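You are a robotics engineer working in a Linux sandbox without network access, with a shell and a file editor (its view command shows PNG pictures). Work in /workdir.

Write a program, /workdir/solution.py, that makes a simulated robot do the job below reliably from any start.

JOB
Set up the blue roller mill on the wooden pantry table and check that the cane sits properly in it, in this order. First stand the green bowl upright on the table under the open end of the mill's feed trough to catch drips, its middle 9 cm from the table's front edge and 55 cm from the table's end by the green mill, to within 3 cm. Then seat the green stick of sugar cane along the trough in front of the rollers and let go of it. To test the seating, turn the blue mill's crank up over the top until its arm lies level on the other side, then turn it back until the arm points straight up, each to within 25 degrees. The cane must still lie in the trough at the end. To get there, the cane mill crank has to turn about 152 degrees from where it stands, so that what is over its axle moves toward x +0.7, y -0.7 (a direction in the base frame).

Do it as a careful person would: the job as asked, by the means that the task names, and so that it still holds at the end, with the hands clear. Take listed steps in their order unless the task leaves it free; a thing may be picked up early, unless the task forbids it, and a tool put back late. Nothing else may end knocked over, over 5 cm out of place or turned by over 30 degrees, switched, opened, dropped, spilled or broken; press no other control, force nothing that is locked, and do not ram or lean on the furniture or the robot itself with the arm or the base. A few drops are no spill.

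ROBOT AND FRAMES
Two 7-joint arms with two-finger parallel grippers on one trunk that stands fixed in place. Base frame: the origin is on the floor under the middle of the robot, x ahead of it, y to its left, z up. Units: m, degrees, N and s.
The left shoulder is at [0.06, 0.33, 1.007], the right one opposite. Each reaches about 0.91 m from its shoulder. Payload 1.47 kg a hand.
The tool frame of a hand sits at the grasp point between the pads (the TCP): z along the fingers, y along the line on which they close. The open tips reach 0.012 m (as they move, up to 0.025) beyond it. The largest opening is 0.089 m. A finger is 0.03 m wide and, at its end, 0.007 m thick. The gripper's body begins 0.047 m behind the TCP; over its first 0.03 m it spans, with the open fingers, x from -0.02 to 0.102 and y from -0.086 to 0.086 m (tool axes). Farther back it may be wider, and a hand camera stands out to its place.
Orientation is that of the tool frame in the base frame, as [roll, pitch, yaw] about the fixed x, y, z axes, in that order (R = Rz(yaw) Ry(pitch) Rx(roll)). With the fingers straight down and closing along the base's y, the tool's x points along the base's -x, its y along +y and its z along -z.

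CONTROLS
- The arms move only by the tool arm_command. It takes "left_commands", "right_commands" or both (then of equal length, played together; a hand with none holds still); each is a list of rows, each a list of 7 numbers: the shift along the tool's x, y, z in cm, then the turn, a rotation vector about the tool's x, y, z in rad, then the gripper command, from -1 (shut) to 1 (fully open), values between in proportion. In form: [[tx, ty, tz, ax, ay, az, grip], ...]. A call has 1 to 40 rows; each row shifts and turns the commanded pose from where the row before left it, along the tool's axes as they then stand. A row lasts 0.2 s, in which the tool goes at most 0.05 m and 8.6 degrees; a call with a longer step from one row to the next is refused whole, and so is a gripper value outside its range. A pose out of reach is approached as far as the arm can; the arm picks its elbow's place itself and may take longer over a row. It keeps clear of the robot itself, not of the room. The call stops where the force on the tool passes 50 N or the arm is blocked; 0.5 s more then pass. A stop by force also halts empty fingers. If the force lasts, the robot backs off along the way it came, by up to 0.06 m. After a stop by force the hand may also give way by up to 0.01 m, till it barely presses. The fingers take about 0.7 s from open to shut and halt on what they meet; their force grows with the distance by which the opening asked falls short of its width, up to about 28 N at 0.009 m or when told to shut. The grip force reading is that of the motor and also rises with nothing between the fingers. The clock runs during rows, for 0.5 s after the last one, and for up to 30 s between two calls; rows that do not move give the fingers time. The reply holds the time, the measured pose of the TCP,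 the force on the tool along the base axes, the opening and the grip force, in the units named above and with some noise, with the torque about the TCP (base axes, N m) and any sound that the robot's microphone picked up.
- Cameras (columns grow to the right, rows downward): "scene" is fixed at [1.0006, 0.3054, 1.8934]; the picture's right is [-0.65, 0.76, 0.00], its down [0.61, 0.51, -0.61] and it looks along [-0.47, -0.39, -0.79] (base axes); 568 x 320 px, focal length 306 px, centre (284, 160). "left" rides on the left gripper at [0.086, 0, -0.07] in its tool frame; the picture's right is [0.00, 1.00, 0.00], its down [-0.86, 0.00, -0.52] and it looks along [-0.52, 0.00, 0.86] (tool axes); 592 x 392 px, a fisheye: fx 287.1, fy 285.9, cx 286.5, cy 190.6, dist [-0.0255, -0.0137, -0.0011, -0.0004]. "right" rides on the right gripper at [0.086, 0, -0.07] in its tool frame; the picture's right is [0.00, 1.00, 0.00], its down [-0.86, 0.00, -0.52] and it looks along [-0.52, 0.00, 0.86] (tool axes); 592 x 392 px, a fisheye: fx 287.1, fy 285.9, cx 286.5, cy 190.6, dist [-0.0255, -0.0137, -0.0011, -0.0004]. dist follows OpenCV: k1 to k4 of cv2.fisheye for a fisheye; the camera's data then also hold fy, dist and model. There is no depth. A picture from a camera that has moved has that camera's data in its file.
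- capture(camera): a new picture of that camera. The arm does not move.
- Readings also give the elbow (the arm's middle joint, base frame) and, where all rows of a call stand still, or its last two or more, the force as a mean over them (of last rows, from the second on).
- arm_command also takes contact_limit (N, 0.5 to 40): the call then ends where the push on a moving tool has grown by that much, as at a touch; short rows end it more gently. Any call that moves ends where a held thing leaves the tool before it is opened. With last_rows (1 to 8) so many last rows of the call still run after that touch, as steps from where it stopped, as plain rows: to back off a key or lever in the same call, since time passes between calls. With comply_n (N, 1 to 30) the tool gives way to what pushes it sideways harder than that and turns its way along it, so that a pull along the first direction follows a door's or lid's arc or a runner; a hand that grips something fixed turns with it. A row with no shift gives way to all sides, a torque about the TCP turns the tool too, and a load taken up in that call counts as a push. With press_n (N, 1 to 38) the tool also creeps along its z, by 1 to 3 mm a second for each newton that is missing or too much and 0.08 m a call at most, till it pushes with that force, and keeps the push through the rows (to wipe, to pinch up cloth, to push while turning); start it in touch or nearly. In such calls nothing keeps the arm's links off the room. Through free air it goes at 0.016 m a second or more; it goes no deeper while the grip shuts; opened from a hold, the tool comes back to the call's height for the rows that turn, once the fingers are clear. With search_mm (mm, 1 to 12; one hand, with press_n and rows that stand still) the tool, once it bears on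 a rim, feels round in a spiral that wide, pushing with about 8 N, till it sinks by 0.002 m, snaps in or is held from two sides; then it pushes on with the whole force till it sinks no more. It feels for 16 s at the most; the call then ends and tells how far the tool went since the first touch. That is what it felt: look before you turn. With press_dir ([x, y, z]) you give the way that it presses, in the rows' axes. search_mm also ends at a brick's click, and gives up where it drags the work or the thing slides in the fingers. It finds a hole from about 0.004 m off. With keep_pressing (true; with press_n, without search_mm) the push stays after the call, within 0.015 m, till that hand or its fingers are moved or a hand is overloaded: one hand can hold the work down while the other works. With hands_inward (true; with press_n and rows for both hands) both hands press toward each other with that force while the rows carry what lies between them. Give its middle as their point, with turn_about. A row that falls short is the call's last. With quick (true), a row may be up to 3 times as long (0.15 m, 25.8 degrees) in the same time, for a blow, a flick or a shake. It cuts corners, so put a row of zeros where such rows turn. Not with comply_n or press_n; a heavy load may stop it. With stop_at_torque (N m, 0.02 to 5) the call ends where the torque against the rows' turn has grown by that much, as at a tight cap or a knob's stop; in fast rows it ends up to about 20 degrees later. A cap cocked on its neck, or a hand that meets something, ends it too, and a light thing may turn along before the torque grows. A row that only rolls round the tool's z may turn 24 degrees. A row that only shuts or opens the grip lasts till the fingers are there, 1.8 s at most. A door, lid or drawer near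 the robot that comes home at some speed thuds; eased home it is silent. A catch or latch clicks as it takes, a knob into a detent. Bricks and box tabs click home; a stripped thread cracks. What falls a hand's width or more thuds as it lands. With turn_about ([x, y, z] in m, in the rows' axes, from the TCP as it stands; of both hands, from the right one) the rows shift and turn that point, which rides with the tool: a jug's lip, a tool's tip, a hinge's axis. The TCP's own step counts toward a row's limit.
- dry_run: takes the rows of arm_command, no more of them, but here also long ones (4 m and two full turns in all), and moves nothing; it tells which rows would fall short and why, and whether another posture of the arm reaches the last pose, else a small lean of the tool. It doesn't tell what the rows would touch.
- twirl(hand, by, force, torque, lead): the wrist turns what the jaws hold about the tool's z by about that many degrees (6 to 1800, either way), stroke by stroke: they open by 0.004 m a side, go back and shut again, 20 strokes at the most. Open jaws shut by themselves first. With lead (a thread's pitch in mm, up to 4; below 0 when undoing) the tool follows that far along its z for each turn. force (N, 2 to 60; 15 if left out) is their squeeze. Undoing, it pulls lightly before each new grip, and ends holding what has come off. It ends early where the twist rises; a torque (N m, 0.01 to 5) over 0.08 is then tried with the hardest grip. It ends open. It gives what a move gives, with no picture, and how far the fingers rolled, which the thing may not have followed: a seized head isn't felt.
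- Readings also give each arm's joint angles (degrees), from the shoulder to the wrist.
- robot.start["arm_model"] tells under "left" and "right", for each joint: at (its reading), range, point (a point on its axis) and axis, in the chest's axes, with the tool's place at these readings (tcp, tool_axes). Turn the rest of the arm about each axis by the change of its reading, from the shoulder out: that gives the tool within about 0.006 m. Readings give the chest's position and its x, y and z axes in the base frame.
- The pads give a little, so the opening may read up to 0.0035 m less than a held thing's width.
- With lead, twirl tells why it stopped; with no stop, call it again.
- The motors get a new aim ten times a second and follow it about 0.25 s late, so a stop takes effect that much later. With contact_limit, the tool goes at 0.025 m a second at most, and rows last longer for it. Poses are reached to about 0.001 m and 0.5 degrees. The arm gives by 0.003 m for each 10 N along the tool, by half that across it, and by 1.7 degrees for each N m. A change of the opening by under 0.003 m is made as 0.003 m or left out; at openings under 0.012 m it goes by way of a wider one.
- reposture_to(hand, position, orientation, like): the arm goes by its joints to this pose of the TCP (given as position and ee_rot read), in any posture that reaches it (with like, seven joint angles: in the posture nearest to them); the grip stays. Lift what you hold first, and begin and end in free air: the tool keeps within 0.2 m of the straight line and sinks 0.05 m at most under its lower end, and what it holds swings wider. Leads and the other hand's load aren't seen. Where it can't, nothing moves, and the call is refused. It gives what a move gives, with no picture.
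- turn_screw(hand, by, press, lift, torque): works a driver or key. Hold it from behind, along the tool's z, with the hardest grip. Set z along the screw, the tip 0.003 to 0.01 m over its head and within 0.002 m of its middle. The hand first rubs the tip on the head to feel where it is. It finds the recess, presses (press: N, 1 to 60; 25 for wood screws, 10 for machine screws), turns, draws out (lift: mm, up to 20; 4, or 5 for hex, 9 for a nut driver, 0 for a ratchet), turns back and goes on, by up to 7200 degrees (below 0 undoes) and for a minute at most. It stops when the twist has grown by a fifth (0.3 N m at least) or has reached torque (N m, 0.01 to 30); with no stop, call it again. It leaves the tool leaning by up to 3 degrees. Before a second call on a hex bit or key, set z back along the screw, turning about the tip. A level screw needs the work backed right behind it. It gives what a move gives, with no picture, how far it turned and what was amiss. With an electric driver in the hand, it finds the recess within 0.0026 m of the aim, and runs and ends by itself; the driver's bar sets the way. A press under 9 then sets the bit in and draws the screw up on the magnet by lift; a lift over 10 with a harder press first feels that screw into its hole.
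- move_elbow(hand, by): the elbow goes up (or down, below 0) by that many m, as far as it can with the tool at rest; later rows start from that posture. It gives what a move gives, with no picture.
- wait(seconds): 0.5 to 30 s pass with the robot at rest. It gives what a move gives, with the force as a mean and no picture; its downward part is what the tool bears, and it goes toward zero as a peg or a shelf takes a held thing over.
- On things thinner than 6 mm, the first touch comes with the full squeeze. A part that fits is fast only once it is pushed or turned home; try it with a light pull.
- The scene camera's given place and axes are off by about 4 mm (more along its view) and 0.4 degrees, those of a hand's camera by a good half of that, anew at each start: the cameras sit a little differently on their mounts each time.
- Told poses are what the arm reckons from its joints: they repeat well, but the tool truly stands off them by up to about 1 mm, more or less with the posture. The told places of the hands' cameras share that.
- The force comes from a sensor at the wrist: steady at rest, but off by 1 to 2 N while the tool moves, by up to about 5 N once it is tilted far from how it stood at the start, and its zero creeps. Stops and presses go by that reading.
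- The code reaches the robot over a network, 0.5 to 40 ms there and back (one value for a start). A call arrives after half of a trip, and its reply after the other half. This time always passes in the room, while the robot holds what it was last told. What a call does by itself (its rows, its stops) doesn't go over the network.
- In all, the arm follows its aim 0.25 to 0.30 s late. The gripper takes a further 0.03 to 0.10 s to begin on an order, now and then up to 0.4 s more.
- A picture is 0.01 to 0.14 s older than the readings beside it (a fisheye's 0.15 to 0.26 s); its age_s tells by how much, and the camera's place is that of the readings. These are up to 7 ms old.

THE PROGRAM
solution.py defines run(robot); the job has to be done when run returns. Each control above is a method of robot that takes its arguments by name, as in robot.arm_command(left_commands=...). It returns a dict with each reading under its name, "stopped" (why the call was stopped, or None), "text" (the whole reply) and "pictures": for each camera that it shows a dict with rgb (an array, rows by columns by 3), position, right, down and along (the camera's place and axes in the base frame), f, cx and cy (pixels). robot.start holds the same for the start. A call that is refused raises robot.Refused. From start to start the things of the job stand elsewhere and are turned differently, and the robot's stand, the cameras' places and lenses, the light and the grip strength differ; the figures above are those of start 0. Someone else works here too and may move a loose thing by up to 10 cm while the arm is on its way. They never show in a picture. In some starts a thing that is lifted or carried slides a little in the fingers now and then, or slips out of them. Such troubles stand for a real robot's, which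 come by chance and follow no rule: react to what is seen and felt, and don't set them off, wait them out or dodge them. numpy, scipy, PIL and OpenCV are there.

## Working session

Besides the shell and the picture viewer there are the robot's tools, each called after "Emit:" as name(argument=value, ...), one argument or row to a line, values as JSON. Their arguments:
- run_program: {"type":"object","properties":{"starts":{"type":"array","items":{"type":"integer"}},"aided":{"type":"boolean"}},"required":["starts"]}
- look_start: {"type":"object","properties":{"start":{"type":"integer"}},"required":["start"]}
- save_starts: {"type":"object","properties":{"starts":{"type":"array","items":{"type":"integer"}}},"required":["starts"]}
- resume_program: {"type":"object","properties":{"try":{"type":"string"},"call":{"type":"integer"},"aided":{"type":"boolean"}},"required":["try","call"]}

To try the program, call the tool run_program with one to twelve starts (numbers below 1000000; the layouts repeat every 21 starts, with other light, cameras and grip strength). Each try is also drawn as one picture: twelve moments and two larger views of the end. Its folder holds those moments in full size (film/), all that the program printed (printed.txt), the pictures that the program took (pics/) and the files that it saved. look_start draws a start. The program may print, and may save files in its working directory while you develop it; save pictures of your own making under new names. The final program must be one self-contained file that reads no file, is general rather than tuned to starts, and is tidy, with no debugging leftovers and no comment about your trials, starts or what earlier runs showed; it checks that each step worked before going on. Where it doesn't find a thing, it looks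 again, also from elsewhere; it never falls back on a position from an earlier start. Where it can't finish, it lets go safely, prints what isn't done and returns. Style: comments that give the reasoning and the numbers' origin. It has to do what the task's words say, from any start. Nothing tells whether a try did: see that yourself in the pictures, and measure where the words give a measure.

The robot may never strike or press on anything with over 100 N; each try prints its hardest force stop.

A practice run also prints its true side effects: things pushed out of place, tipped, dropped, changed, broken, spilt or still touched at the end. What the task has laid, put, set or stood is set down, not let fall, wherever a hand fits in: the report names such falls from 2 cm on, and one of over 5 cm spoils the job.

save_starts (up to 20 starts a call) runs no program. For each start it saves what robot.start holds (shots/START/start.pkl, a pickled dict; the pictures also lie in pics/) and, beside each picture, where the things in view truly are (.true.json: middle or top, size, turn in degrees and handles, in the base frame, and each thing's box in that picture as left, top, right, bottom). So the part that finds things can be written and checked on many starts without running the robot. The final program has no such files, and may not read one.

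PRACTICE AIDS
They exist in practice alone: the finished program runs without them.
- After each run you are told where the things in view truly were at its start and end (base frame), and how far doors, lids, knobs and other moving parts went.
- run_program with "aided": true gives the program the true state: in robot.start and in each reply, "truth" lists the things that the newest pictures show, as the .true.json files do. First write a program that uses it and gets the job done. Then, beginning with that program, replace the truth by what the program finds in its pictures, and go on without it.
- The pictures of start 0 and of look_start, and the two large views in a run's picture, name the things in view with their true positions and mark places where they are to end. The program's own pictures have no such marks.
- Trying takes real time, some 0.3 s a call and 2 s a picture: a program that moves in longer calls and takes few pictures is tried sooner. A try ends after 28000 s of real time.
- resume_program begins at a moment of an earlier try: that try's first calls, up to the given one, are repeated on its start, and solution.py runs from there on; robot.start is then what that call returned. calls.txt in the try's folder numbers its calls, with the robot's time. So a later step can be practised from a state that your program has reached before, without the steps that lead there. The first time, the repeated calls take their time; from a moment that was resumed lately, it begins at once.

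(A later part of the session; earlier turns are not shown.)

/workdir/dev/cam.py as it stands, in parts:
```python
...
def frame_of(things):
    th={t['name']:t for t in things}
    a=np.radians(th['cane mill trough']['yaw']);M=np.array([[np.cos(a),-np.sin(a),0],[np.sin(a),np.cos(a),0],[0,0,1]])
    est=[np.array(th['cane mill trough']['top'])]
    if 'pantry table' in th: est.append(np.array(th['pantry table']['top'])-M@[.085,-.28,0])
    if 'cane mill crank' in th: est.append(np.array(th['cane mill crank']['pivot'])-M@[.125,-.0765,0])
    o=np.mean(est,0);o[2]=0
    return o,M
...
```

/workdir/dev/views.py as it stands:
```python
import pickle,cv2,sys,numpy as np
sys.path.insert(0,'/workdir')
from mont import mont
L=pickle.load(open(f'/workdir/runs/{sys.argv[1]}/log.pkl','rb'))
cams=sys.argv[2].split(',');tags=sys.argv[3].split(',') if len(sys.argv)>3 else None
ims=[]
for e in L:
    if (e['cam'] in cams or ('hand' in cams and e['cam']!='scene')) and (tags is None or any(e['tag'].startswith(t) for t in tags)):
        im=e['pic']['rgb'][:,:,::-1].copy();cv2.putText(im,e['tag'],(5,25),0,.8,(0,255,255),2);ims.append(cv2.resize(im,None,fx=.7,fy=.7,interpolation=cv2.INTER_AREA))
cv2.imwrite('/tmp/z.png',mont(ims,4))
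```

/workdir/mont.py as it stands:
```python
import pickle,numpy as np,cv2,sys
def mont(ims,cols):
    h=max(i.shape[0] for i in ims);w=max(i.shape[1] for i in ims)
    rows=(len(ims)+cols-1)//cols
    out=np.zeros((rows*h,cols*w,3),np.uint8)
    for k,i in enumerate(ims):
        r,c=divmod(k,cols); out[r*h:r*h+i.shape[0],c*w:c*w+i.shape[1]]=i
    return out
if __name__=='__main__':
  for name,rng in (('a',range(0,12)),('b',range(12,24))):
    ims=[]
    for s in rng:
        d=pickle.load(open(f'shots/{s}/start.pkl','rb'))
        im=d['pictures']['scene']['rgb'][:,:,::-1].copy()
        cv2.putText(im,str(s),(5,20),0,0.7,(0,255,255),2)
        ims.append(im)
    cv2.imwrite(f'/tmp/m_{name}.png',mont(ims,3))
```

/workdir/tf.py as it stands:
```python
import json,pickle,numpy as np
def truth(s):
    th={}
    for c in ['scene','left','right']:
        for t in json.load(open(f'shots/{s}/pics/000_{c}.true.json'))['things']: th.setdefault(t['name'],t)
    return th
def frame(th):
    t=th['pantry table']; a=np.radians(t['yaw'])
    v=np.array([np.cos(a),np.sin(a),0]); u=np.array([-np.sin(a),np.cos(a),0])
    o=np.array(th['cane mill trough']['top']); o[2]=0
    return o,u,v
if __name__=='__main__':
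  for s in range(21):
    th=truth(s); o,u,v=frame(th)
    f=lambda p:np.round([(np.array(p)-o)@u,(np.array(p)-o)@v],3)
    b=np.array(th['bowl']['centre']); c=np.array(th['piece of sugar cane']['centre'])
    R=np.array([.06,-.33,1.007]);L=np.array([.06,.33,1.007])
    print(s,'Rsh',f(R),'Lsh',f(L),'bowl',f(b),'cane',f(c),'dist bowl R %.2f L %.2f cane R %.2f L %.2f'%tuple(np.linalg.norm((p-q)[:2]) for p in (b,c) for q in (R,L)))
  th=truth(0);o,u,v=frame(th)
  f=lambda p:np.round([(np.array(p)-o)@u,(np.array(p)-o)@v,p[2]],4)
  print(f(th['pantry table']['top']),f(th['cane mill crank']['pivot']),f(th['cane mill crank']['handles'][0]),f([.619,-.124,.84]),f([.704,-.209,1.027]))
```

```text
.  71.  54.] dq [-0. -0.  0.  0.  0. -0. -0.] err [-0.08  -0.286 -0.431] F [ 0.212  0.212 -0.3  ] w 0.0308 None
 look cane_left t 60.5 bowl [-0.105 -0.001  0.868] 0 cane [ 0.011 -0.001  1.04 ] 135.0 [1.024, 1.055] crank 118.0
 plan right (15, 40) cost 0.41 gap 0.030 q4 [ 65. 108.] 0.7
  grip 0.055 0.0548 0.0 F [ 0.354  0.212 -0.2  ] [0.04, 0.06, -0.03]
 route 2
 look crank_pre t 65.6 bowl [-0.105 -0.001  0.868] 0 cane [ 0.011 -0.001  1.04 ] 135.0 [1.024, 1.055] crank 118.0
  mv 4 q [-14. -16.   0. 108.  -8.  76. 122.] dq [-0.  0.  0. -0. -0.  0.  0.] err [-0.267 -0.29  -0.119] F [-0.071  0.071  0.1  ] w 0.0548 None
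  grip 0 0.0216 27.7 F [0.212 0.071 0.1  ] [0.02, -0.02, -0.03]
 look crank_held t 71.0 bowl [-0.105 -0.001  0.868] 0 cane [ 0.011 -0.001  1.04 ] 135.0 [1.024, 1.055] crank 117.9
  mv 6 q [-15.  -7.  -1.  91. -10.  80. 119.] dq [-0.  1.  0. -1.  0.  2. -0.] err [-1.111 -0.007 -0.178] F [-3.818 -0.141  0.5  ] w 0.0216 None
  mv 6 q [-17.   4.  -3.  78. -10.  77. 116.] dq [ 0.  1. -0. -1.  0.  2. -0.] err [-0.595  0.064 -0.886] F [-2.828 -0.849 -1.   ] w 0.0216 None
  mv 6 q [-19.  14.  -5.  71. -10.  68. 113.] dq [ 0.  1. -0. -1.  0.  1. -0.] err [-0.81   0.276 -1.036] F [-2.828 -0.566 -0.6  ] w 0.0216 None
  mv 6 q [-20.  19.  -6.  75. -12.  54. 114.] dq [ 0.  1. -0. -1.  0.  2. -0.] err [-0.148  0.488  0.937] F [0.495 0.636 2.9  ] w 0.0212 None
  mv 6 q [-19.  21.  -8.  87. -16.  35. 119.] dq [-0.  1. -0. -3.  1.  2. -1.] err [7.72  0.346 2.002] F [28.638  6.718  3.9  ] w 0.0228 None
 look crank_270 t 79.8 bowl [-0.105 -0.001  0.868] 0 cane [ 0.011 -0.001  1.04 ] 135.0 [1.024, 1.055] crank 265.4
  mv 6 q [-19.  19.  -7.  77. -12.  51. 114.] dq [ 0.  0. -1.  0.  0. -1.  0.] err [ 1.802  0.276 -1.655] F [ 5.233  0.99  -0.1  ] w 0.0212 None
  mv 6 q [-17.  13.  -7.  73. -10.  66. 113.] dq [ 0. -0. -0.  1. -0. -1.  0.] err [ 0.203  0.276 -1.098] F [ 2.263 -0.141 -1.4  ] w 0.0216 None
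  mv 6 q [-15.   4.  -5.  78. -11.  75. 116.] dq [ 0. -0. -0. -0. -1. -0.  0.] err [0.304 0.134 2.385] F [ 2.828 -0.424  3.6  ] w 0.0216 None
 look crank_180 t 85.1 bowl [-0.105 -0.001  0.868] 0 cane [ 0.011 -0.001  1.04 ] 135.0 [1.024, 1.055] crank 180.6
  grip 0.05 0.0496 0.0 F [0.  0.  0.1] [0.06, 0.02, -0.01]
  mv 3 q [-13.   5.  -5.  64. -11.  88. 115.] dq [ 0.  1. -0. -1.  0.  1. -0.] err [ 0.311  1.229 -0.169] F [ 0.141  0.    -0.1  ] w 0.0496 None
 look crank_left t 88.2 bowl [-0.105 -0.001  0.868] 0 cane [ 0.011 -0.001  1.04 ] 135.0 [1.024, 1.055] crank 180.4

start 14: the program ran to its end; ended at 94 s after 66 calls; force stops 0; side effects: none; picture: runs/006_start14/film.png
truly, at the start (base frame, m): bowl middle [0.473, -0.694, 0.868], turned -21.0 degrees; pantry table top [0.02, -0.716, 0.84], turned -90.0 degrees; piece of sugar cane middle [0.52, -0.493, 0.853], turned -180.0 degrees; cane mill trough top [0.3, -0.631, 1.027], turned -90.0 degrees; cane mill crank middle [0.182, -0.655, 1.128], turned to 118.0 degrees (shut 0.0, open 360.0)
truly, at the end (base frame, m): bowl middle [0.303, -0.524, 0.868], turned -3.0 degrees; pantry table top [0.02, -0.716, 0.84], turned -90.0 degrees; piece of sugar cane middle [0.299, -0.641, 1.04], turned 90.0 degrees; cane mill trough top [0.3, -0.631, 1.027], turned -90.0 degrees; cane mill crank middle [0.182, -0.757, 1.188], turned to 180.5 degrees (shut 0.0, open 360.0); upper cane roller middle [0.3, -0.756, 1.074], turned to -180.5 degrees (shut 0.0, open 360.0); lower cane roller middle [0.3, -0.756, 1.006], turned to 180.5 degrees (shut 0.0, open 360.0); nut cracker lever middle [-0.08, -0.898, 1.083], turned to -100.0 degrees (shut -100.0, open 0.0); bar glass middle [0.3, -0.756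, 0.887], turned -90.0 degrees
truly, parts that move: cane mill crank turns from 0 (shut) to 360 (open) degrees: 118 at the start, 117.9 to 266 on the way, 180.5 at the end; upper cane roller turns from 0 (shut) to 360 (open) degrees: -118 at the start, -266 to -117.9 on the way, -180.5 at the end; lower cane roller turns from 0 (shut) to 360 (open) degrees: 118 at the start, 117.9 to 266 on the way, 180.5 at the end; corn mill crank turns from 0 (shut) to 360 (open) degrees: 0 at the start, 0 to 0 on the way, 0 at the end; nut cracker lever turns from -100 (shut) to 0 (open) degrees: -100 at the start, -100 to -100 on the way, -100 at the end
 err [-0.2 -0.2  0.6] F [-0.5  0.1  0.6] w 0.0309 None
  mv 3 q [-52. -38.  11. 127. -10.  76.  50.] dq [ 0. -0. -0.  0. -0.  0.  0.] err [-0.232 -0.43  -0.212] F [-0.4  0.4  0.4] w 0.0309 None
 look cane_left t 65.4 bowl [-0.107  0.003  0.868] 0 cane [ 0.01  -0.001  1.04 ] 90.0 [1.024, 1.055] crank 118.0
 plan right (0, 40) cost 0.36 gap 0.030 q4 [ 78. 121.] 0.8
  grip 0.055 0.0547 0.0 F [-0.4  0.1  0.1] [-0.06, 0.01, 0.0]
 route 2
 look crank_pre t 71.0 bowl [-0.107  0.003  0.868] 0 cane [ 0.01  -0.001  1.04 ] 90.0 [1.024, 1.055] crank 118.0
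  mv 4 q [-72. -30.   0. 115.   0.  95. 109.] dq [ 1. -0. -0.  0. -0.  0.  0.] err [-0.358  0.2    0.279] F [-0.1 -0.4  0.2] w 0.0547 None
  grip 0 0.0218 28.6 F [-0.1  0.   0. ] [-0.08, -0.02, -0.01]
 look crank_held t 76.4 bowl [-0.107  0.003  0.868] 0 cane [ 0.01  -0.001  1.04 ] 90.0 [1.024, 1.055] crank 117.9
  mv 6 q [-72. -23.  -0. 101.  -2.  95. 108.] dq [ 0.  0. -0. -1.  0.  1.  0.] err [-2.485  0.4    1.97 ] F [-5.8 -1.2  2.8] w 0.0218 None
  mv 6 q [-72. -15.  -2.  94.  -5.  87. 106.] dq [ 1.  1. -0. -1. -0.  1.  0.] err [-0.832  0.6    0.849] F [-3.7  0.   0. ] w 0.0218 None
  mv 6 q [-72.  -9.  -3.  95.  -7.  71. 105.] dq [ 1.  0. -0. -1. -0.  1.  0.] err [-1.059  0.8    0.021] F [-3.7  0.7  0.3] w 0.0218 None
  mv 6 q [-73.  -6.  -4. 106. -10.  50. 107.] dq [ 1.  0. -0. -0. -0.  1.  0.] err [-1.187  0.8    1.651] F [-2.2  2.3  2.2] w 0.0218 None
  mv 6 q [-74.  -4.  -5. 120. -17.  26. 114.] dq [ 1.  1. -1. -2.  1.  1. -1.] err [4.628 0.8   4.302] F [13.6  4.2  4.2] w 0.0218 None
 look crank_270 t 85.4 bowl [-0.107  0.003  0.868] 0 cane [ 0.01  -0.001  1.04 ] 90.0 [1.024, 1.055] crank 266.0
  mv 6 q [-72.  -7.  -6. 107. -10.  48. 107.] dq [ 1. -0. -0.  1. -1. -1.  1.] err [ 0.091  0.8   -0.141] F [ 3.1  2.2 -0.6] w 0.0218 None
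  mv 6 q [-70. -10.  -5.  96.  -8.  69. 106.] dq [ 1. -0. -0.  0. -1. -0.  0.] err [0.33 0.6  2.26] F [3.4 2.8 1.1] w 0.0218 None
  mv 6 q [-73. -16.  -1.  95.  -5.  84. 106.] dq [-4. -1.  3.  0.  1. -1. -0.] err [-0.057  0.5    4.021] F [2.6 1.3 4.5] w 0.0218 None
 look crank_180 t 90.9 bowl [-0.107  0.003  0.868] 0 cane [ 0.01  -0.001  1.04 ] 90.0 [1.024, 1.055] crank 180.6
  grip 0.05 0.05 0.1 F [-0.6 -0.1  0.5] [-0.07, -0.03, 0.01]
  mv 3 q [-72. -12.  -0.  79.  -5.  97. 106.] dq [ 1.  0. -0. -0. -0.  0.  0.] err [-0.768  0.23   0.704] F [-0.6  0.4  0.1] w 0.05 None
 look crank_left t 93.9 bowl [-0.107  0.003  0.868] 0 cane [ 0.01  -0.001  1.04 ] 90.0 [1.024, 1.055] crank 180.5

start 19: the program ran to its end; ended at 93 s after 66 calls; force stops 0; side effects: none; picture: runs/006_start19/film.png
truly, at the start (base frame, m): bowl middle [0.653, -0.229, 0.868], turned -61.0 degrees; pantry table top [0.45, -0.563, 0.84], turned -45.0 degrees; piece of sugar cane middle [0.646, -0.052, 0.853], turned -135.0 degrees; cane mill trough top [0.588, -0.305, 1.027], turned -45.0 degrees; cane mill crank middle [0.521, -0.405, 1.128], turned to 118.0 degrees (shut 0.0, open 360.0)
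truly, at the end (base frame, m): bowl middle [0.515, -0.23, 0.868], turned -46.0 degrees; pantry table top [0.45, -0.563, 0.84], turned -45.0 degrees; piece of sugar cane middle [0.593, -0.31, 1.04], turned 135.0 degrees; cane mill trough top [0.588, -0.305, 1.027], turned -45.0 degrees; cane mill crank middle [0.594, -0.477, 1.188], turned to 180.7 degrees (shut 0.0, open 360.0); upper cane roller middle [0.676, -0.393, 1.074], turned to -180.7 degrees (shut 0.0, open 360.0); lower cane roller middle [0.676, -0.393, 1.006], turned to 180.7 degrees (shut 0.0, open 360.0); nut cracker lever middle [0.508, -0.762, 1.083], turned to -100.0 degrees (shut -100.0, open 0.0); bar glass middle [0.676, -0.393, 0.887], turned -45.0 degrees
truly, parts that move: cane mill crank turns from 0 (shut) to 360 (open) degrees: 118 at the start, 118 to 267.5 on the way, 180.7 at the end; upper cane roller turns from 0 (shut) to 360 (open) degrees: -118 at the start, -267.5 to -118 on the way, -180.7 at the end; lower cane roller turns from 0 (shut) to 360 (open) degrees: 118 at the start, 118 to 267.5 on the way, 180.7 at the end; corn mill crank turns from 0 (shut) to 360 (open) degrees: 0 at the start, 0 to 0 on the way, 0 at the end; nut cracker lever turns from -100 (shut) to 0 (open) degrees: -100 at the start, -100 to -100 on the way, -100 at the end
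  99. -17.  76.  62.] dq [-0.  0. -0. -0.  1.  0. -1.] err [ 0.458  0.374 -0.477] F [ 0.424  0.283 -0.7  ] w 0.0308 None
 look cane_left t 64.2 bowl [-0.105  0.001  0.868] 0 cane [0.007 0.    1.04 ] 135.0 [1.024, 1.055] crank 118.0
 plan right (15, 40) cost 0.42 gap 0.030 q4 [ 69. 109.] 1.0
  grip 0.055 0.0547 0.1 F [ 0.354  0.212 -0.4  ] [0.0, 0.04, -0.02]
 route 2
 look crank_pre t 69.7 bowl [-0.105  0.001  0.868] 0 cane [0.007 0.    1.04 ] 135.0 [1.024, 1.055] crank 118.0
  mv 4 q [ -7. -18.   2. 109.  -9.  77. 132.] dq [-0.  0.  0. -0. -0.  0.  0.] err [ 0.37  -0.078 -0.219] F [ 0.495  0.071 -0.6  ] w 0.0547 None
  grip 0 0.0216 26.8 F [-0.919 -0.071 -0.3  ] [0.07, 0.09, 0.01]
 look crank_held t 75.0 bowl [-0.105  0.001  0.868] 0 cane [0.007 0.    1.04 ] 135.0 [1.024, 1.055] crank 118.1
  mv 6 q [ -8. -10.   2.  94. -12.  81. 128.] dq [-0.  0.  0. -1.  0.  1.  0.] err [-1.96   0.134  0.922] F [-4.525 -1.98   1.6  ] w 0.0216 None
  mv 6 q [-11.  -0.  -1.  82. -14.  78. 124.] dq [-0.  1.  0. -1.  0.  1. -0.] err [-0.807 -0.007  0.314] F [-1.838 -0.99  -1.   ] w 0.0216 None
  mv 6 q [-13.   8.  -3.  78. -15.  68. 122.] dq [ 0.  0.  0. -1.  0.  1. -0.] err [-0.74   0.346  0.764] F [-3.536 -1.556 -2.   ] w 0.0216 None
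  mv 6 q [-14.  13.  -5.  84. -17.  53. 123.] dq [ 0.  0. -0. -1.  0.  1. -0.] err [-0.714  0.488  0.237] F [-4.879 -2.192 -1.8  ] w 0.0216 None
  mv 6 q [-13.  15.  -7.  96. -25.  35. 131.] dq [ 0.  0. -0. -1.  0.  1. -1.] err [1.639 0.488 2.802] F [4.031 1.061 2.   ] w 0.0211 None
 look crank_270 t 84.0 bowl [-0.105  0.001  0.868] 0 cane [0.007 0.    1.04 ] 135.0 [1.024, 1.055] crank 267.5
  mv 6 q [-13.  12.  -6.  85. -18.  52. 124.] dq [ 1. -0. -1.  0. -0. -0.  0.] err [-0.885  0.276  0.345] F [-2.333 -0.354 -5.7  ] w 0.0216 None
  mv 6 q [-12.   8.  -4.  79. -15.  67. 122.] dq [ 0. -0. -0.  0. -1. -0.  0.] err [-0.292  0.629 -0.898] F [-1.273 -1.131 -9.4  ] w 0.0216 None
  mv 6 q [ -9.  -1.  -2.  82. -14.  76. 124.] dq [ 0. -0. -0. -0. -0. -0.  0.] err [-0.05   0.629  3.785] F [ 3.111 -0.424 -3.6  ] w 0.0216 None
 look crank_180 t 89.4 bowl [-0.105  0.001  0.868] 0 cane [0.007 0.    1.04 ] 135.0 [1.024, 1.055] crank 180.8
  grip 0.05 0.05 0.0 F [-0.     0.424 -0.2  ] [-0.05, 0.05, -0.04]
  mv 3 q [ -7.   1.  -1.  69. -15.  89. 124.] dq [ 0.  0.  0. -0. -0.  0. -0.] err [-0.049  0.738  0.025] F [ 0.99   0.283 -0.9  ] w 0.05 None
 look crank_left t 93.0 bowl [-0.105  0.001  0.868] 0 cane [0.007 0.    1.04 ] 135.0 [1.024, 1.055] crank 180.7

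start 20: the program ran to its end; ended at 103 s after 67 calls; force stops 0; side effects: none; picture: runs/006_start20/film.png
truly, at the start (base frame, m): bowl middle [0.903, -0.05, 0.868], turned 156.0 degrees; pantry table top [0.556, -0.457, 0.84], turned -45.0 degrees; piece of sugar cane middle [0.752, 0.054, 0.853], turned -135.0 degrees; cane mill trough top [0.694, -0.198, 1.027], turned -45.0 degrees; cane mill crank middle [0.627, -0.299, 1.128], turned to 118.0 degrees (shut 0.0, open 360.0)
truly, at the end (base frame, m): bowl middle [0.621, -0.123, 0.868], turned 146.0 degrees; pantry table top [0.556, -0.457, 0.84], turned -45.0 degrees; piece of sugar cane middle [0.701, -0.206, 1.04], turned 135.0 degrees; cane mill trough top [0.694, -0.198, 1.027], turned -45.0 degrees; cane mill crank middle [0.7, -0.371, 1.188], turned to 180.5 degrees (shut 0.0, open 360.0); upper cane roller middle [0.782, -0.287, 1.074], turned to -180.5 degrees (shut 0.0, open 360.0); lower cane roller middle [0.782, -0.287, 1.006], turned to 180.5 degrees (shut 0.0, open 360.0); nut cracker lever middle [0.614, -0.656, 1.083], turned to -100.0 degrees (shut -100.0, open 0.0); bar glass middle [0.782, -0.287, 0.887], turned -45.0 degrees
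truly, parts that move: cane mill crank turns from 0 (shut) to 360 (open) degrees: 118 at the start, 117.7 to 266.3 on the way, 180.5 at the end; upper cane roller turns from 0 (shut) to 360 (open) degrees: -118 at the start, -266.3 to -117.7 on the way, -180.5 at the end; lower cane roller turns from 0 (shut) to 360 (open) degrees: 118 at the start, 117.7 to 266.3 on the way, 180.5 at the end; corn mill crank turns from 0 (shut) to 360 (open) degrees: 0 at the start, 0 to 0 on the way, 0 at the end; nut cracker lever turns from -100 (shut) to 0 (open) degrees: -100 at the start, -100 to -100 on the way, -100 at the end
0.] dq [-0. -0.  1.  0. -0. -0.  0.] err [-0.124 -0.118 -0.291] F [ 0.071  0.212 -0.2  ] w 0.0308 None
 look cane_left t 74.0 bowl [-0.105  0.001  0.868] 0 cane [ 0.011 -0.001  1.04 ] 135.0 [1.024, 1.055] crank 118.0
 plan right (30, 40) cost 0.85 gap 0.030 q4 [54. 99.] 0.3
  grip 0.055 0.055 0.1 F [ 0.071  0.212 -0.2  ] [-0.03, 0.03, -0.01]
 route 2
 look crank_pre t 79.7 bowl [-0.105  0.001  0.868] 0 cane [ 0.011 -0.001  1.04 ] 135.0 [1.024, 1.055] crank 118.0
  mv 4 q [ 17.  -3.  -2.  99. -28.  70. 156.] dq [-0. -0.  0.  0. -0. -0. -0.] err [ 0.952 -0.644  0.081] F [-0.     0.566 -0.2  ] w 0.055 None
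  grip 0 0.0215 27.9 F [-0.354 -0.354 -0.4  ] [-0.07, 0.03, 0.0]
 look crank_held t 85.0 bowl [-0.105  0.001  0.868] 0 cane [ 0.011 -0.001  1.04 ] 135.0 [1.024, 1.055] crank 117.7
  mv 6 q [ 14.   5.  -5.  82. -26.  76. 147.] dq [-0.  1.  0. -1.  1.  1. -1.] err [-0.618  0.064 -0.903] F [-2.404 -2.687 -0.9  ] w 0.0215 None
  mv 6 q [ 10.  16.  -7.  66. -23.  76. 139.] dq [-0.  1.  0. -1.  1.  1. -1.] err [-0.044  0.346 -1.254] F [-1.838 -0.424 -1.   ] w 0.0215 None
  mv 6 q [  4.  27.  -9.  54. -20.  73. 133.] dq [-0.  1. -0. -2.  1.  1. -1.] err [ 0.089  0.346 -1.565] F [-1.626  0.354 -1.1  ] w 0.0211 None
  mv 6 q [  0.  33. -10.  55. -19.  63. 133.] dq [-0.  1. -0. -2.  1.  1. -1.] err [1.18  0.417 1.631] F [3.394 3.394 4.1  ] w 0.0218 None
  mv 6 q [  0.  34. -12.  67. -22.  49. 137.] dq [-1.  2. -0. -3.  1.  1. -2.] err [ 8.71  -0.785  0.202] F [25.88  12.728  2.4  ] w 0.0218 None
 look crank_270 t 93.7 bowl [-0.105  0.001  0.868] 0 cane [ 0.011 -0.001  1.04 ] 135.0 [1.024, 1.055] crank 266.3
  mv 6 q [  1.  33. -11.  57. -19.  62. 133.] dq [ 0.  1. -1. -0.  0. -0. -0.] err [ 3.058 -0.997 -1.763] F [5.869 2.333 0.   ] w 0.0211 None
  mv 6 q [  5.  26. -11.  56. -20.  71. 134.] dq [ 0.  0. -1.  0. -0. -0.  0.] err [ 1.523 -1.068 -0.629] F [ 1.626 -1.768 -1.3  ] w 0.0215 None
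  mv 6 q [ 12.  16. -10.  66. -23.  75. 139.] dq [ 0. -0. -0. -0. -0. -0.  0.] err [ 1.203 -1.209  1.915] F [ 2.546 -0.99   2.6  ] w 0.0215 None
 look crank_180 t 99.2 bowl [-0.105  0.001  0.868] 0 cane [ 0.011 -0.001  1.04 ] 135.0 [1.024, 1.055] crank 180.6
  grip 0.05 0.0495 0.0 F [ 0.212  0.778 -0.6  ] [-0.09, 0.06, -0.06]
  mv 3 q [ 14.  17.  -9.  53. -23.  87. 137.] dq [-0.  1. -0. -1.  1.  1. -0.] err [ 0.151  0.295 -0.019] F [ 0.141  0.283 -0.4  ] w 0.0495 None
 look crank_left t 102.5 bowl [-0.105  0.001  0.868] 0 cane [ 0.011 -0.001  1.04 ] 135.0 [1.024, 1.055] crank 180.5

start 10: the program ran to its end; ended at 107 s after 75 calls; force stops 0; side effects: none; picture: runs/006_start10/film.png
truly, at the start (base frame, m): bowl middle [0.785, -0.193, 0.868], turned -81.0 degrees; pantry table top [0.45, -0.563, 0.84], turned -45.0 degrees; piece of sugar cane middle [0.646, -0.052, 0.853], turned -135.0 degrees; cane mill trough top [0.588, -0.305, 1.027], turned -45.0 degrees; cane mill crank middle [0.521, -0.405, 1.128], turned to 118.0 degrees (shut 0.0, open 360.0)
truly, at the end (base frame, m): bowl middle [0.511, -0.233, 0.868], turned -98.0 degrees; pantry table top [0.45, -0.563, 0.84], turned -45.0 degrees; piece of sugar cane middle [0.596, -0.313, 1.04], turned 135.0 degrees; cane mill trough top [0.588, -0.305, 1.027], turned -45.0 degrees; cane mill crank middle [0.594, -0.478, 1.188], turned to 181.0 degrees (shut 0.0, open 360.0); upper cane roller middle [0.676, -0.393, 1.074], turned to -181.0 degrees (shut 0.0, open 360.0); lower cane roller middle [0.676, -0.393, 1.006], turned to 181.0 degrees (shut 0.0, open 360.0); nut cracker lever middle [0.508, -0.762, 1.083], turned to -100.0 degrees (shut -100.0, open 0.0);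 bar glass middle [0.676, -0.393, 0.887], turned -45.0 degrees
truly, parts that move: cane mill crank turns from 0 (shut) to 360 (open) degrees: 118 at the start, 118 to 267.4 on the way, 181 at the end; upper cane roller turns from 0 (shut) to 360 (open) degrees: -118 at the start, -267.4 to -118 on the way, -181 at the end; lower cane roller turns from 0 (shut) to 360 (open) degrees: 118 at the start, 118 to 267.4 on the way, 181 at the end; corn mill crank turns from 0 (shut) to 360 (open) degrees: 0 at the start, -0.1 to 0 on the way, -0.1 at the end; nut cracker lever turns from -100 (shut) to 0 (open) degrees: -100 at the start, -100 to -100 on the way, -100 at the end
18.  77.  64.] dq [-0.  0.  0. -1.  0.  1.  0.] err [-0.243  0.293  0.337] F [-0.141 -0.566 -0.2  ] w 0.0308 None
 look cane_left t 77.4 bowl [-0.105 -0.004  0.868] 0 cane [0.011 0.    1.04 ] 135.0 [1.024, 1.055] crank 118.0
 plan right (15, 40) cost 0.42 gap 0.030 q4 [ 69. 109.] 0.8
  grip 0.055 0.0547 0.0 F [-0.354 -0.495  0.1  ] [0.04, -0.07, -0.01]
 route 2
 look crank_pre t 83.2 bowl [-0.105 -0.004  0.868] 0 cane [0.011 0.    1.04 ] 135.0 [1.024, 1.055] crank 118.0
  mv 4 q [ -6. -18.   2. 110. -10.  77. 132.] dq [-0. -0.  0.  0. -0. -0. -0.] err [ 0.087  0.205 -0.219] F [-0.212 -0.495 -0.1  ] w 0.0547 None
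  grip 0 0.0216 23.6 F [-2.192 -0.495 -0.3  ] [0.07, -0.07, -0.05]
 look crank_held t 88.6 bowl [-0.105 -0.004  0.868] 0 cane [0.011 0.    1.04 ] 135.0 [1.024, 1.055] crank 118.4
  mv 6 q [ -8. -10.   1.  94. -12.  81. 128.] dq [-0.  1.  0. -1.  0.  1. -0.] err [-1.182  0.488 -0.178] F [-2.899  0.354 -0.5  ] w 0.0216 None
  mv 6 q [-10.  -0.  -2.  82. -14.  78. 124.] dq [-0.  1.  0. -1.  0.  1. -0.] err [ 0.112  0.771 -0.486] F [-2.333 -0.778 -0.9  ] w 0.0216 None
  mv 6 q [-12.   8.  -4.  78. -15.  68. 122.] dq [ 0.  1. -0. -1. -0.  1. -0.] err [ 0.462  0.983 -0.636] F [-3.606 -2.192 -1.8  ] w 0.0216 None
  mv 6 q [-14.  13.  -6.  84. -17.  53. 123.] dq [ 0.  0. -0. -1.  0.  1. -0.] err [-0.856  1.478 -0.163] F [-3.606 -0.919  0.5  ] w 0.0216 None
  mv 6 q [-13.  15.  -8.  95. -24.  35. 130.] dq [ 0.  1. -0. -1.  1.  1. -1.] err [3.124 1.407 1.902] F [10.253  2.899  2.1  ] w 0.0212 None
 look crank_270 t 97.7 bowl [-0.105 -0.004  0.868] 0 cane [0.011 0.    1.04 ] 135.0 [1.024, 1.055] crank 267.4
  mv 6 q [-13.  12.  -6.  85. -17.  51. 123.] dq [ 1. -0. -0.  1. -0. -1.  0.] err [ 0.105  1.266 -1.455] F [-2.121 -0.849 -3.   ] w 0.0216 None
  mv 6 q [-11.   8.  -5.  79. -15.  67. 122.] dq [ 0.  0. -0. -0. -0. -0.  0.] err [0.274 1.195 1.302] F [ 1.061 -0.495 -1.7  ] w 0.0216 None
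  mv 6 q [ -8.  -0.  -3.  82. -15.  77. 124.] dq [ 0. -0.  0. -0. -1. -0.  0.] err [-0.333  1.054  3.685] F [ 1.556 -0.707  3.8  ] w 0.0216 None
 look crank_180 t 103.2 bowl [-0.105 -0.004  0.868] 0 cane [0.011 0.    1.04 ] 135.0 [1.024, 1.055] crank 181.1
  grip 0.05 0.0499 0.1 F [-0.495 -0.636  0.   ] [0.02, -0.1, 0.0]
  mv 3 q [ -6.   1.  -2.  69. -15.  89. 124.] dq [ 0.  0. -0. -0. -0.  0. -0.] err [-0.537  1.367 -0.268] F [-0.636 -0.778  0.3  ] w 0.0499 None
 look crank_left t 106.8 bowl [-0.105 -0.004  0.868] 0 cane [0.011 0.    1.04 ] 135.0 [1.024, 1.055] crank 181.0
```

```bash
cd /workdir; for s in 2 10; do echo == $s; grep -E "look|MOVED|plan" runs/006_start$s/printed.txt | grep -v crank_ | cut -c1-125; done; for s in 1 2 7 8 12 13 14 19 20 10; do echo == $s; grep -E "plan (left|right) \(.*,.*,.*,|survey (l|r)|no survey|bowl_up|bowl_over|cane_over" runs/006_start$s/printed.txt | cut -c1-100 | sed 's/ cane \[-0.1.*//' | tr '\n' '|'; echo; done | cut -c1-560
```

```text
== 2
 look survey t 2.7 bowl [0.008 0.231 0.868] 0 cane [-0.137  0.221  0.853] -135.0 [0.837, 0.868] crank 118.0
 look survey t 10.0 bowl [0.008 0.231 0.868] 0 cane [-0.137  0.221  0.853] -135.0 [0.837, 0.868] crank 118.0
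 plan left (15, 32, 1, 0) cost 1.37 gap 0.031 q4 [ 60. 105.] 3.6
 plan right (30, 22, 1, 0) cost 1.00 gap 0.027 q4 [ 55. 117.] 5.9
 look bowl_pre t 23.7 bowl [0.008 0.231 0.868] 0 cane [-0.137  0.221  0.853] -135.0 [0.837, 0.868] crank 118.0
 look bowl_near t 25.1 bowl [-0.034  0.279  0.868] 0 cane [-0.137  0.221  0.853] -135.0 [0.837, 0.868] crank 118.0
MOVED
 plan right (45, 22, 1, 0) cost 0.48 gap 0.032 q4 [ 48. 117.] 5.4
 look bowl_pre t 31.5 bowl [-0.034  0.279  0.868] 0 cane [-0.137  0.221  0.853] -135.0 [0.837, 0.868] crank 118.0
 look bowl_near t 32.6 bowl [-0.034  0.279  0.868] 0 cane [-0.137  0.221  0.853] -135.0 [0.837, 0.868] crank 118.0
 look bowl_up t 38.0 bowl [-0.035  0.279  0.904] 1 cane [-0.137  0.221  0.853] -135.0 [0.837, 0.868] crank 118.0
 look bowl_over t 42.0 bowl [-0.105  0.001  0.903] 1 cane [-0.137  0.221  0.853] -135.0 [0.837, 0.868] crank 118.0
 look bowl_left t 47.6 bowl [-0.105 -0.     0.868] 0 cane [-0.137  0.221  0.853] -135.0 [0.837, 0.868] crank 118.0
 plan right (-1, 22, 0.03) cost 1.11 gap 0.034 q4 [58. 91.] 0.5
 look cane_pre t 50.9 bowl [-0.105 -0.     0.868] 0 cane [-0.137  0.221  0.853] -135.0 [0.837, 0.868] crank 118.0
 look cane_near t 52.1 bowl [-0.105 -0.     0.868] 0 cane [-0.137  0.221  0.853] -135.0 [0.837, 0.868] crank 118.0
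 look cane_up t 57.3 bowl [-0.105 -0.     0.868] 0 cane [-0.137  0.219  0.893] -135.0 [0.877, 0.908] crank 118.0
 look cane_over t 62.7 bowl [-0.105 -0.     0.868] 0 cane [-0.022  0.001  1.074] 135.0 [1.058, 1.09] crank 118.0
 look cane_hover t 64.2 bowl [-0.105 -0.     0.868] 0 cane [0.008 0.    1.057] 135.0 [1.041, 1.072] crank 118.0
 look cane_left t 70.4 bowl [-0.105 -0.     0.868] 0 cane [0.008 0.    1.04 ] 135.0 [1.024, 1.055] crank 118.0
 plan right (15, 40) cost 0.64 gap 0.030 q4 [44. 95.] 0.7
== 10
 look survey t 1.9 bowl [0.06  0.218 0.868] 0 cane [-0.138  0.22   0.853] -135.0 [0.837, 0.868] crank 118.0
 look survey t 10.0 bowl [0.06  0.218 0.868] 0 cane [-0.138  0.22   0.853] -135.0 [0.837, 0.868] crank 118.0
 plan left (0, 42, 1, 0) cost 2.59 gap 0.025 q4 [ 62. 104.] 0.9
 plan right (0, 22, 1, 0) cost 1.60 gap 0.022 q4 [ 64. 138.] 2.6
 look bowl_pre t 25.8 bowl [0.06  0.218 0.868] 0 cane [-0.138  0.22   0.853] -135.0 [0.837, 0.868] crank 118.0
 look bowl_near t 26.8 bowl [0.103 0.233 0.868] 0 cane [-0.138  0.22   0.853] -135.0 [0.837, 0.868] crank 118.0
MOVED
 plan right (15, 22, 1, 0) cost 2.37 gap 0.011 q4 [ 67. 138.] 3.1
 look bowl_pre t 32.5 bowl [0.128 0.24  0.868] 0 cane [-0.138  0.22   0.853] -135.0 [0.837, 0.868] crank 118.0
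MOVED
 plan right (15, 32, 1, 0) cost 2.86 gap 0.012 q4 [ 71. 138.] 3.8
 look bowl_pre t 36.9 bowl [0.128 0.24  0.868] 0 cane [-0.138  0.22   0.853] -135.0 [0.837, 0.868] crank 118.0
 look bowl_near t 38.1 bowl [0.128 0.24  0.868] 0 cane [-0.138  0.22   0.853] -135.0 [0.837, 0.868] crank 118.0
 look bowl_up t 43.3 bowl [0.132 0.234 0.917] 13 cane [-0.138  0.22   0.853] -135.0 [0.837, 0.868] crank 118.0
 look bowl_over t 48.4 bowl [-0.106 -0.006  0.901] 2 cane [-0.138  0.22   0.853] -135.0 [0.837, 0.868] crank 118.0
 look bowl_left t 54.2 bowl [-0.105 -0.004  0.868] 0 cane [-0.138  0.22   0.853] -135.0 [0.837, 0.868] crank 118.0
 plan right (-1, 22, 0.03) cost 0.98 gap 0.036 q4 [ 91. 115.] 0.8
 look cane_pre t 57.5 bowl [-0.105 -0.004  0.868] 0 cane [-0.138  0.22   0.853] -135.0 [0.837, 0.868] crank 118.0
 look cane_near t 58.7 bowl [-0.105 -0.004  0.868] 0 cane [-0.138  0.22   0.853] -135.0 [0.837, 0.868] crank 118.0
 look cane_up t 63.9 bowl [-0.105 -0.004  0.868] 0 cane [-0.136  0.221  0.893] -135.0 [0.878, 0.908] crank 118.0
 look cane_over t 69.6 bowl [-0.105 -0.004  0.868] 0 cane [-0.019 -0.001  1.073] 135.0 [1.052, 1.093] crank 118.0
 look cane_hover t 71.1 bowl [-0.105 -0.004  0.868] 0 cane [0.011 0.    1.055] 135.0 [1.034, 1.075] crank 118.0
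 look cane_left t 77.4 bowl [-0.105 -0.004  0.868] 0 cane [0.011 0.    1.04 ] 135.0 [1.024, 1.055] crank 118.0
 plan right (15, 40) cost 0.42 gap 0.030 q4 [ 69. 109.] 0.8
== 1
survey right (-0.24, 0.05, 1.26, -1) 0.4512062221577508 0.04630725903147792|survey left (-0.24, 0.05, 1.2, -1) 0.5132310227677943 0.13151590700029314| plan left (15, 32, 1, 0) cost 1.61 gap 0.028 q4 [ 45. 104.] 1.8| plan right (30, 32, 1, 0) cost 2.50 gap 0.019 q4 [ 53. 106.] 3.0| look bowl_up t 37.8 bowl [0.021 0.218 0.916] 12| look bowl_over t 42.4 bowl [-0.107  0.005  0.904] 4| look cane_over t 70.2 bowl [-0.105  0.006  0.868] 0 cane [-0.018 -0.001  1.074] 135.0 [1.059, 1.09]|
== 2
survey right (-0.24, 0.05, 1.2, 1) 0.24817037144431997 0.13782913099158314|survey left (-0.24, 0.05, 1.26, -1) 0.7334413001534013 0.14300256448556425| plan left (15, 32, 1, 0) cost 1.37 gap 0.031 q4 [ 60. 105.] 3.6| plan right (30, 22, 1, 0) cost 1.00 gap 0.027 q4 [ 55. 117.] 5.9| plan right (45, 22, 1, 0) cost 0.48 gap 0.032 q4 [ 48. 117.] 5.4| look bowl_up t 38.0 bowl [-0.035  0.279  0.904] 1| look bowl_over t 42.0 bowl [-0.105  0.001  0.903] 1| look cane_over t 62.7 bowl [-0.105 -0.     0.868] 0 cane [-0.022  0.001  1.074] 135.0 [1.058, 1.09]|
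== 7
survey right (-0.24, 0.05, 1.2, 1) 0.28919648637246986 0.13782913099158328|survey left (-0.24, 0.05, 1.2, -1) 0.6861604617943643 0.1538250344950954| plan left (-15, 32, 1, 0) cost 2.19 gap 0.023 q4 [45. 92.] 1.5| plan right (0, 22, 1, 0) cost 1.81 gap 0.018 q4 [ 70. 114.] 3.1| look bowl_up t 30.1 bowl [-0.013  0.112  0.905] 2| look bowl_over t 32.8 bowl [-0.106  0.     0.904] 2| look cane_over t 53.9 bowl [-0.106  0.     0.868] 0 cane [-0.021  0.     1.074] 135.0 [1.059, 1.09]|
== 8
survey right (-0.24, 0.05, 1.26, 1) 0.19177889435343665 0.1542399850057701|survey left (-0.24, 0.05, 1.26, -1) 0.5625040018825647 0.09997157413851124| plan left (0, 32, 1, 0) cost 2.60 gap 0.019 q4 [ 52. 104.] 1.6| plan right (-15, 22, 1, 0) cost 1.85 gap 0.019 q4 [ 60. 138.] 3.3| look bowl_up t 28.5 bowl [0.049 0.173 0.903] 1| look bowl_over t 32.6 bowl [-0.107 -0.003  0.903] 1| look cane_over t 53.5 bowl [-0.107 -0.004  0.868] 0 cane [-0.02  -0.001  1.073] 135.0 [1.058, 1.089|
== 12
survey right (-0.24, 0.05, 1.2, 1) 0.2504945160589302 0.13782913099158303|survey left (-0.24, 0.05, 1.26, -1) 0.6326045573820362 0.14308482267672995| plan left (30, 22, 1, 0) cost 0.77 gap 0.030 q4 [ 59. 105.] 2.5| plan right (30, 22, 1, 0) cost 0.71 gap 0.030 q4 [ 75. 117.] 4.6| look bowl_up t 28.7 bowl [-0.028  0.198  0.904] 2| look bowl_over t 31.9 bowl [-0.106  0.001  0.904] 2| look cane_over t 53.1 bowl [-0.106  0.001  0.868] 0 cane [-0.02  -0.     1.073] 135.0 [1.057, 1.089|
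== 13
survey right (-0.24, 0.05, 1.26, 1) 0.19536354227523592 0.15423998500577019|survey left (-0.24, 0.05, 1.26, -1) 0.6943402439863278 0.12038066001154768| plan left (0, 42, 1, 0) cost 2.30 gap 0.028 q4 [50. 87.] 1.1| plan right (0, 22, 1, 0) cost 1.28 gap 0.024 q4 [ 83. 144.] 2.7| look bowl_up t 28.2 bowl [0.038 0.202 0.904] 2| look bowl_over t 32.2 bowl [-0.106 -0.001  0.905] 2| look cane_over t 53.1 bowl [-0.105 -0.001  0.868] 0 cane [-0.02  -0.001  1.073] 135.0 [1.058, 1.089|
== 14
survey right (-0.24, 0.05, 1.26, 1) 0.24374534718777094 0.15423998500577007|survey left (-0.24, 0.05, 1.2, -1) 0.8498380386060724 0.051019900667596374| plan right (-15, 22, 1, 0) cost 3.23 gap 0.016 q4 [111. 166.] 2.0| look bowl_up t 32.8 bowl [0.062 0.176 0.904] 1| look bowl_over t 36.9 bowl [-0.107  0.003  0.902] 1| look cane_over t 57.7 bowl [-0.107  0.003  0.868] 0 cane [-0.021 -0.001  1.073] 90.0 [1.058, 1.089]|
== 19
survey right (-0.24, 0.05, 1.26, 1) 0.1883646900760699 0.15423998500577027|survey left (-0.24, 0.05, 1.26, -1) 0.6572550675482312 0.13443200154020446| plan left (-15, 22, 1, 0) cost 2.07 gap 0.017 q4 [ 63. 104.] 4.0| plan right (-15, 22, 1, 0) cost 1.92 gap 0.017 q4 [ 93. 138.] 6.7| look bowl_up t 32.3 bowl [-0.009  0.101  0.904] 1| look bowl_over t 35.2 bowl [-0.106  0.001  0.903] 2| look cane_over t 56.5 bowl [-0.105  0.001  0.868] 0 cane [-0.023  0.001  1.073] 135.0 [1.057, 1.089|
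== 20
survey right (-0.24, 0.05, 1.26, -1) 0.45603039565195297 0.047154905091973676|survey left (-0.24, 0.05, 1.2, -1) 0.5181497293712714 0.1315334378844158| plan left (15, 42, 1, 0) cost 2.61 gap 0.028 q4 [ 41. 104.] 0.7| plan right (30, 52, 1, 0) cost 3.03 gap 0.028 q4 [ 55. 106.] 1.2| look bowl_up t 35.0 bowl [0.048 0.255 0.925] 21| look bowl_over t 39.4 bowl [-0.105  0.001  0.901] 2| look cane_over t 66.6 bowl [-0.105  0.001  0.868] 0 cane [-0.02  -0.001  1.073] 135.0 [1.058, 1.089|
== 10
survey right (-0.24, 0.05, 1.26, 1) 0.19189547517563954 0.15423998500577038|survey left (-0.24, 0.05, 1.26, -1) 0.6569921961933967 0.1346069985555498| plan left (0, 42, 1, 0) cost 2.59 gap 0.025 q4 [ 62. 104.] 0.9| plan right (0, 22, 1, 0) cost 1.60 gap 0.022 q4 [ 64. 138.] 2.6| plan right (15, 22, 1, 0) cost 2.37 gap 0.011 q4 [ 67. 138.] 3.1| plan right (15, 32, 1, 0) cost 2.86 gap 0.012 q4 [ 71. 138.] 3.8| look bowl_up t 43.3 bowl [0.132 0.234 0.917] 13| look bowl_over t 48.4 bowl [-0.106 -0.006  0.901] 2| look cane_over t 69.6 bowl [-0.105 -0.004  0.8
```

```bash
cd /workdir
cat > dev/data.py <<'E'
import sys,glob;sys.path.insert(0,'/workdir/dev');sys.path.insert(0,'/workdir')
from cam import *
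import tf
def things(lst):
    th={}
    for t in lst:
        if t['name']=='bowl' and t['size'][0]<.12: continue
        th.setdefault(t['name'],t)
    return th
def starts():
    for f in sorted(glob.glob('/workdir/shots/*/start.pkl'),key=lambda f:int(f.split('/')[-2])):
        s=int(f.split('/')[-2]);d=pickle.load(open(f,'rb'));th=tf.truth(s)
        o,M=frame_of(th.values());yield s,d,th,o,M
def logs(pat='00[56]_*'):
    for f in sorted(glob.glob(f'/workdir/runs/{pat}/log.pkl')):
        s=int(f.split('start')[-1].split('/')[0]);L=pickle.load(open(f,'rb'))
        th=tf.truth(s%21);o,M=frame_of(th.values())
        for e in L:
            th=dict(th);th.update(things(e.get('truth',[])))
            yield s,e,th,o,M
E
cat > /tmp/a.py <<'E'
import sys;sys.path.insert(0,'/workdir/dev')
from data import *
import matplotlib;matplotlib.use('Agg');import matplotlib.pyplot as plt
E
python3 /tmp/a.py; python3 - <<'E'
import sys;sys.path.insert(0,'/workdir/dev')
from data import *
ims=[]
for s,e,th,o,M in logs():
    if e['tag']=='survey':
        im=e['pic']['rgb'][:,:,::-1].copy();cv2.putText(im,'%d %s'%(s,e['cam']),(5,25),0,.8,(0,255,255),2);ims.append(cv2.resize(im,None,fx=.6,fy=.6,interpolation=cv2.INTER_AREA))
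cv2.imwrite('/tmp/z.png',mont(ims,5))
E
```

```text
Traceback (most recent call last):
  File "/tmp/a.py", line 3, in <module>
    import matplotlib;matplotlib.use('Agg');import matplotlib.pyplot as plt
    ^^^^^^^^^^^^^^^^^
ModuleNotFoundError: No module named 'matplotlib'
```

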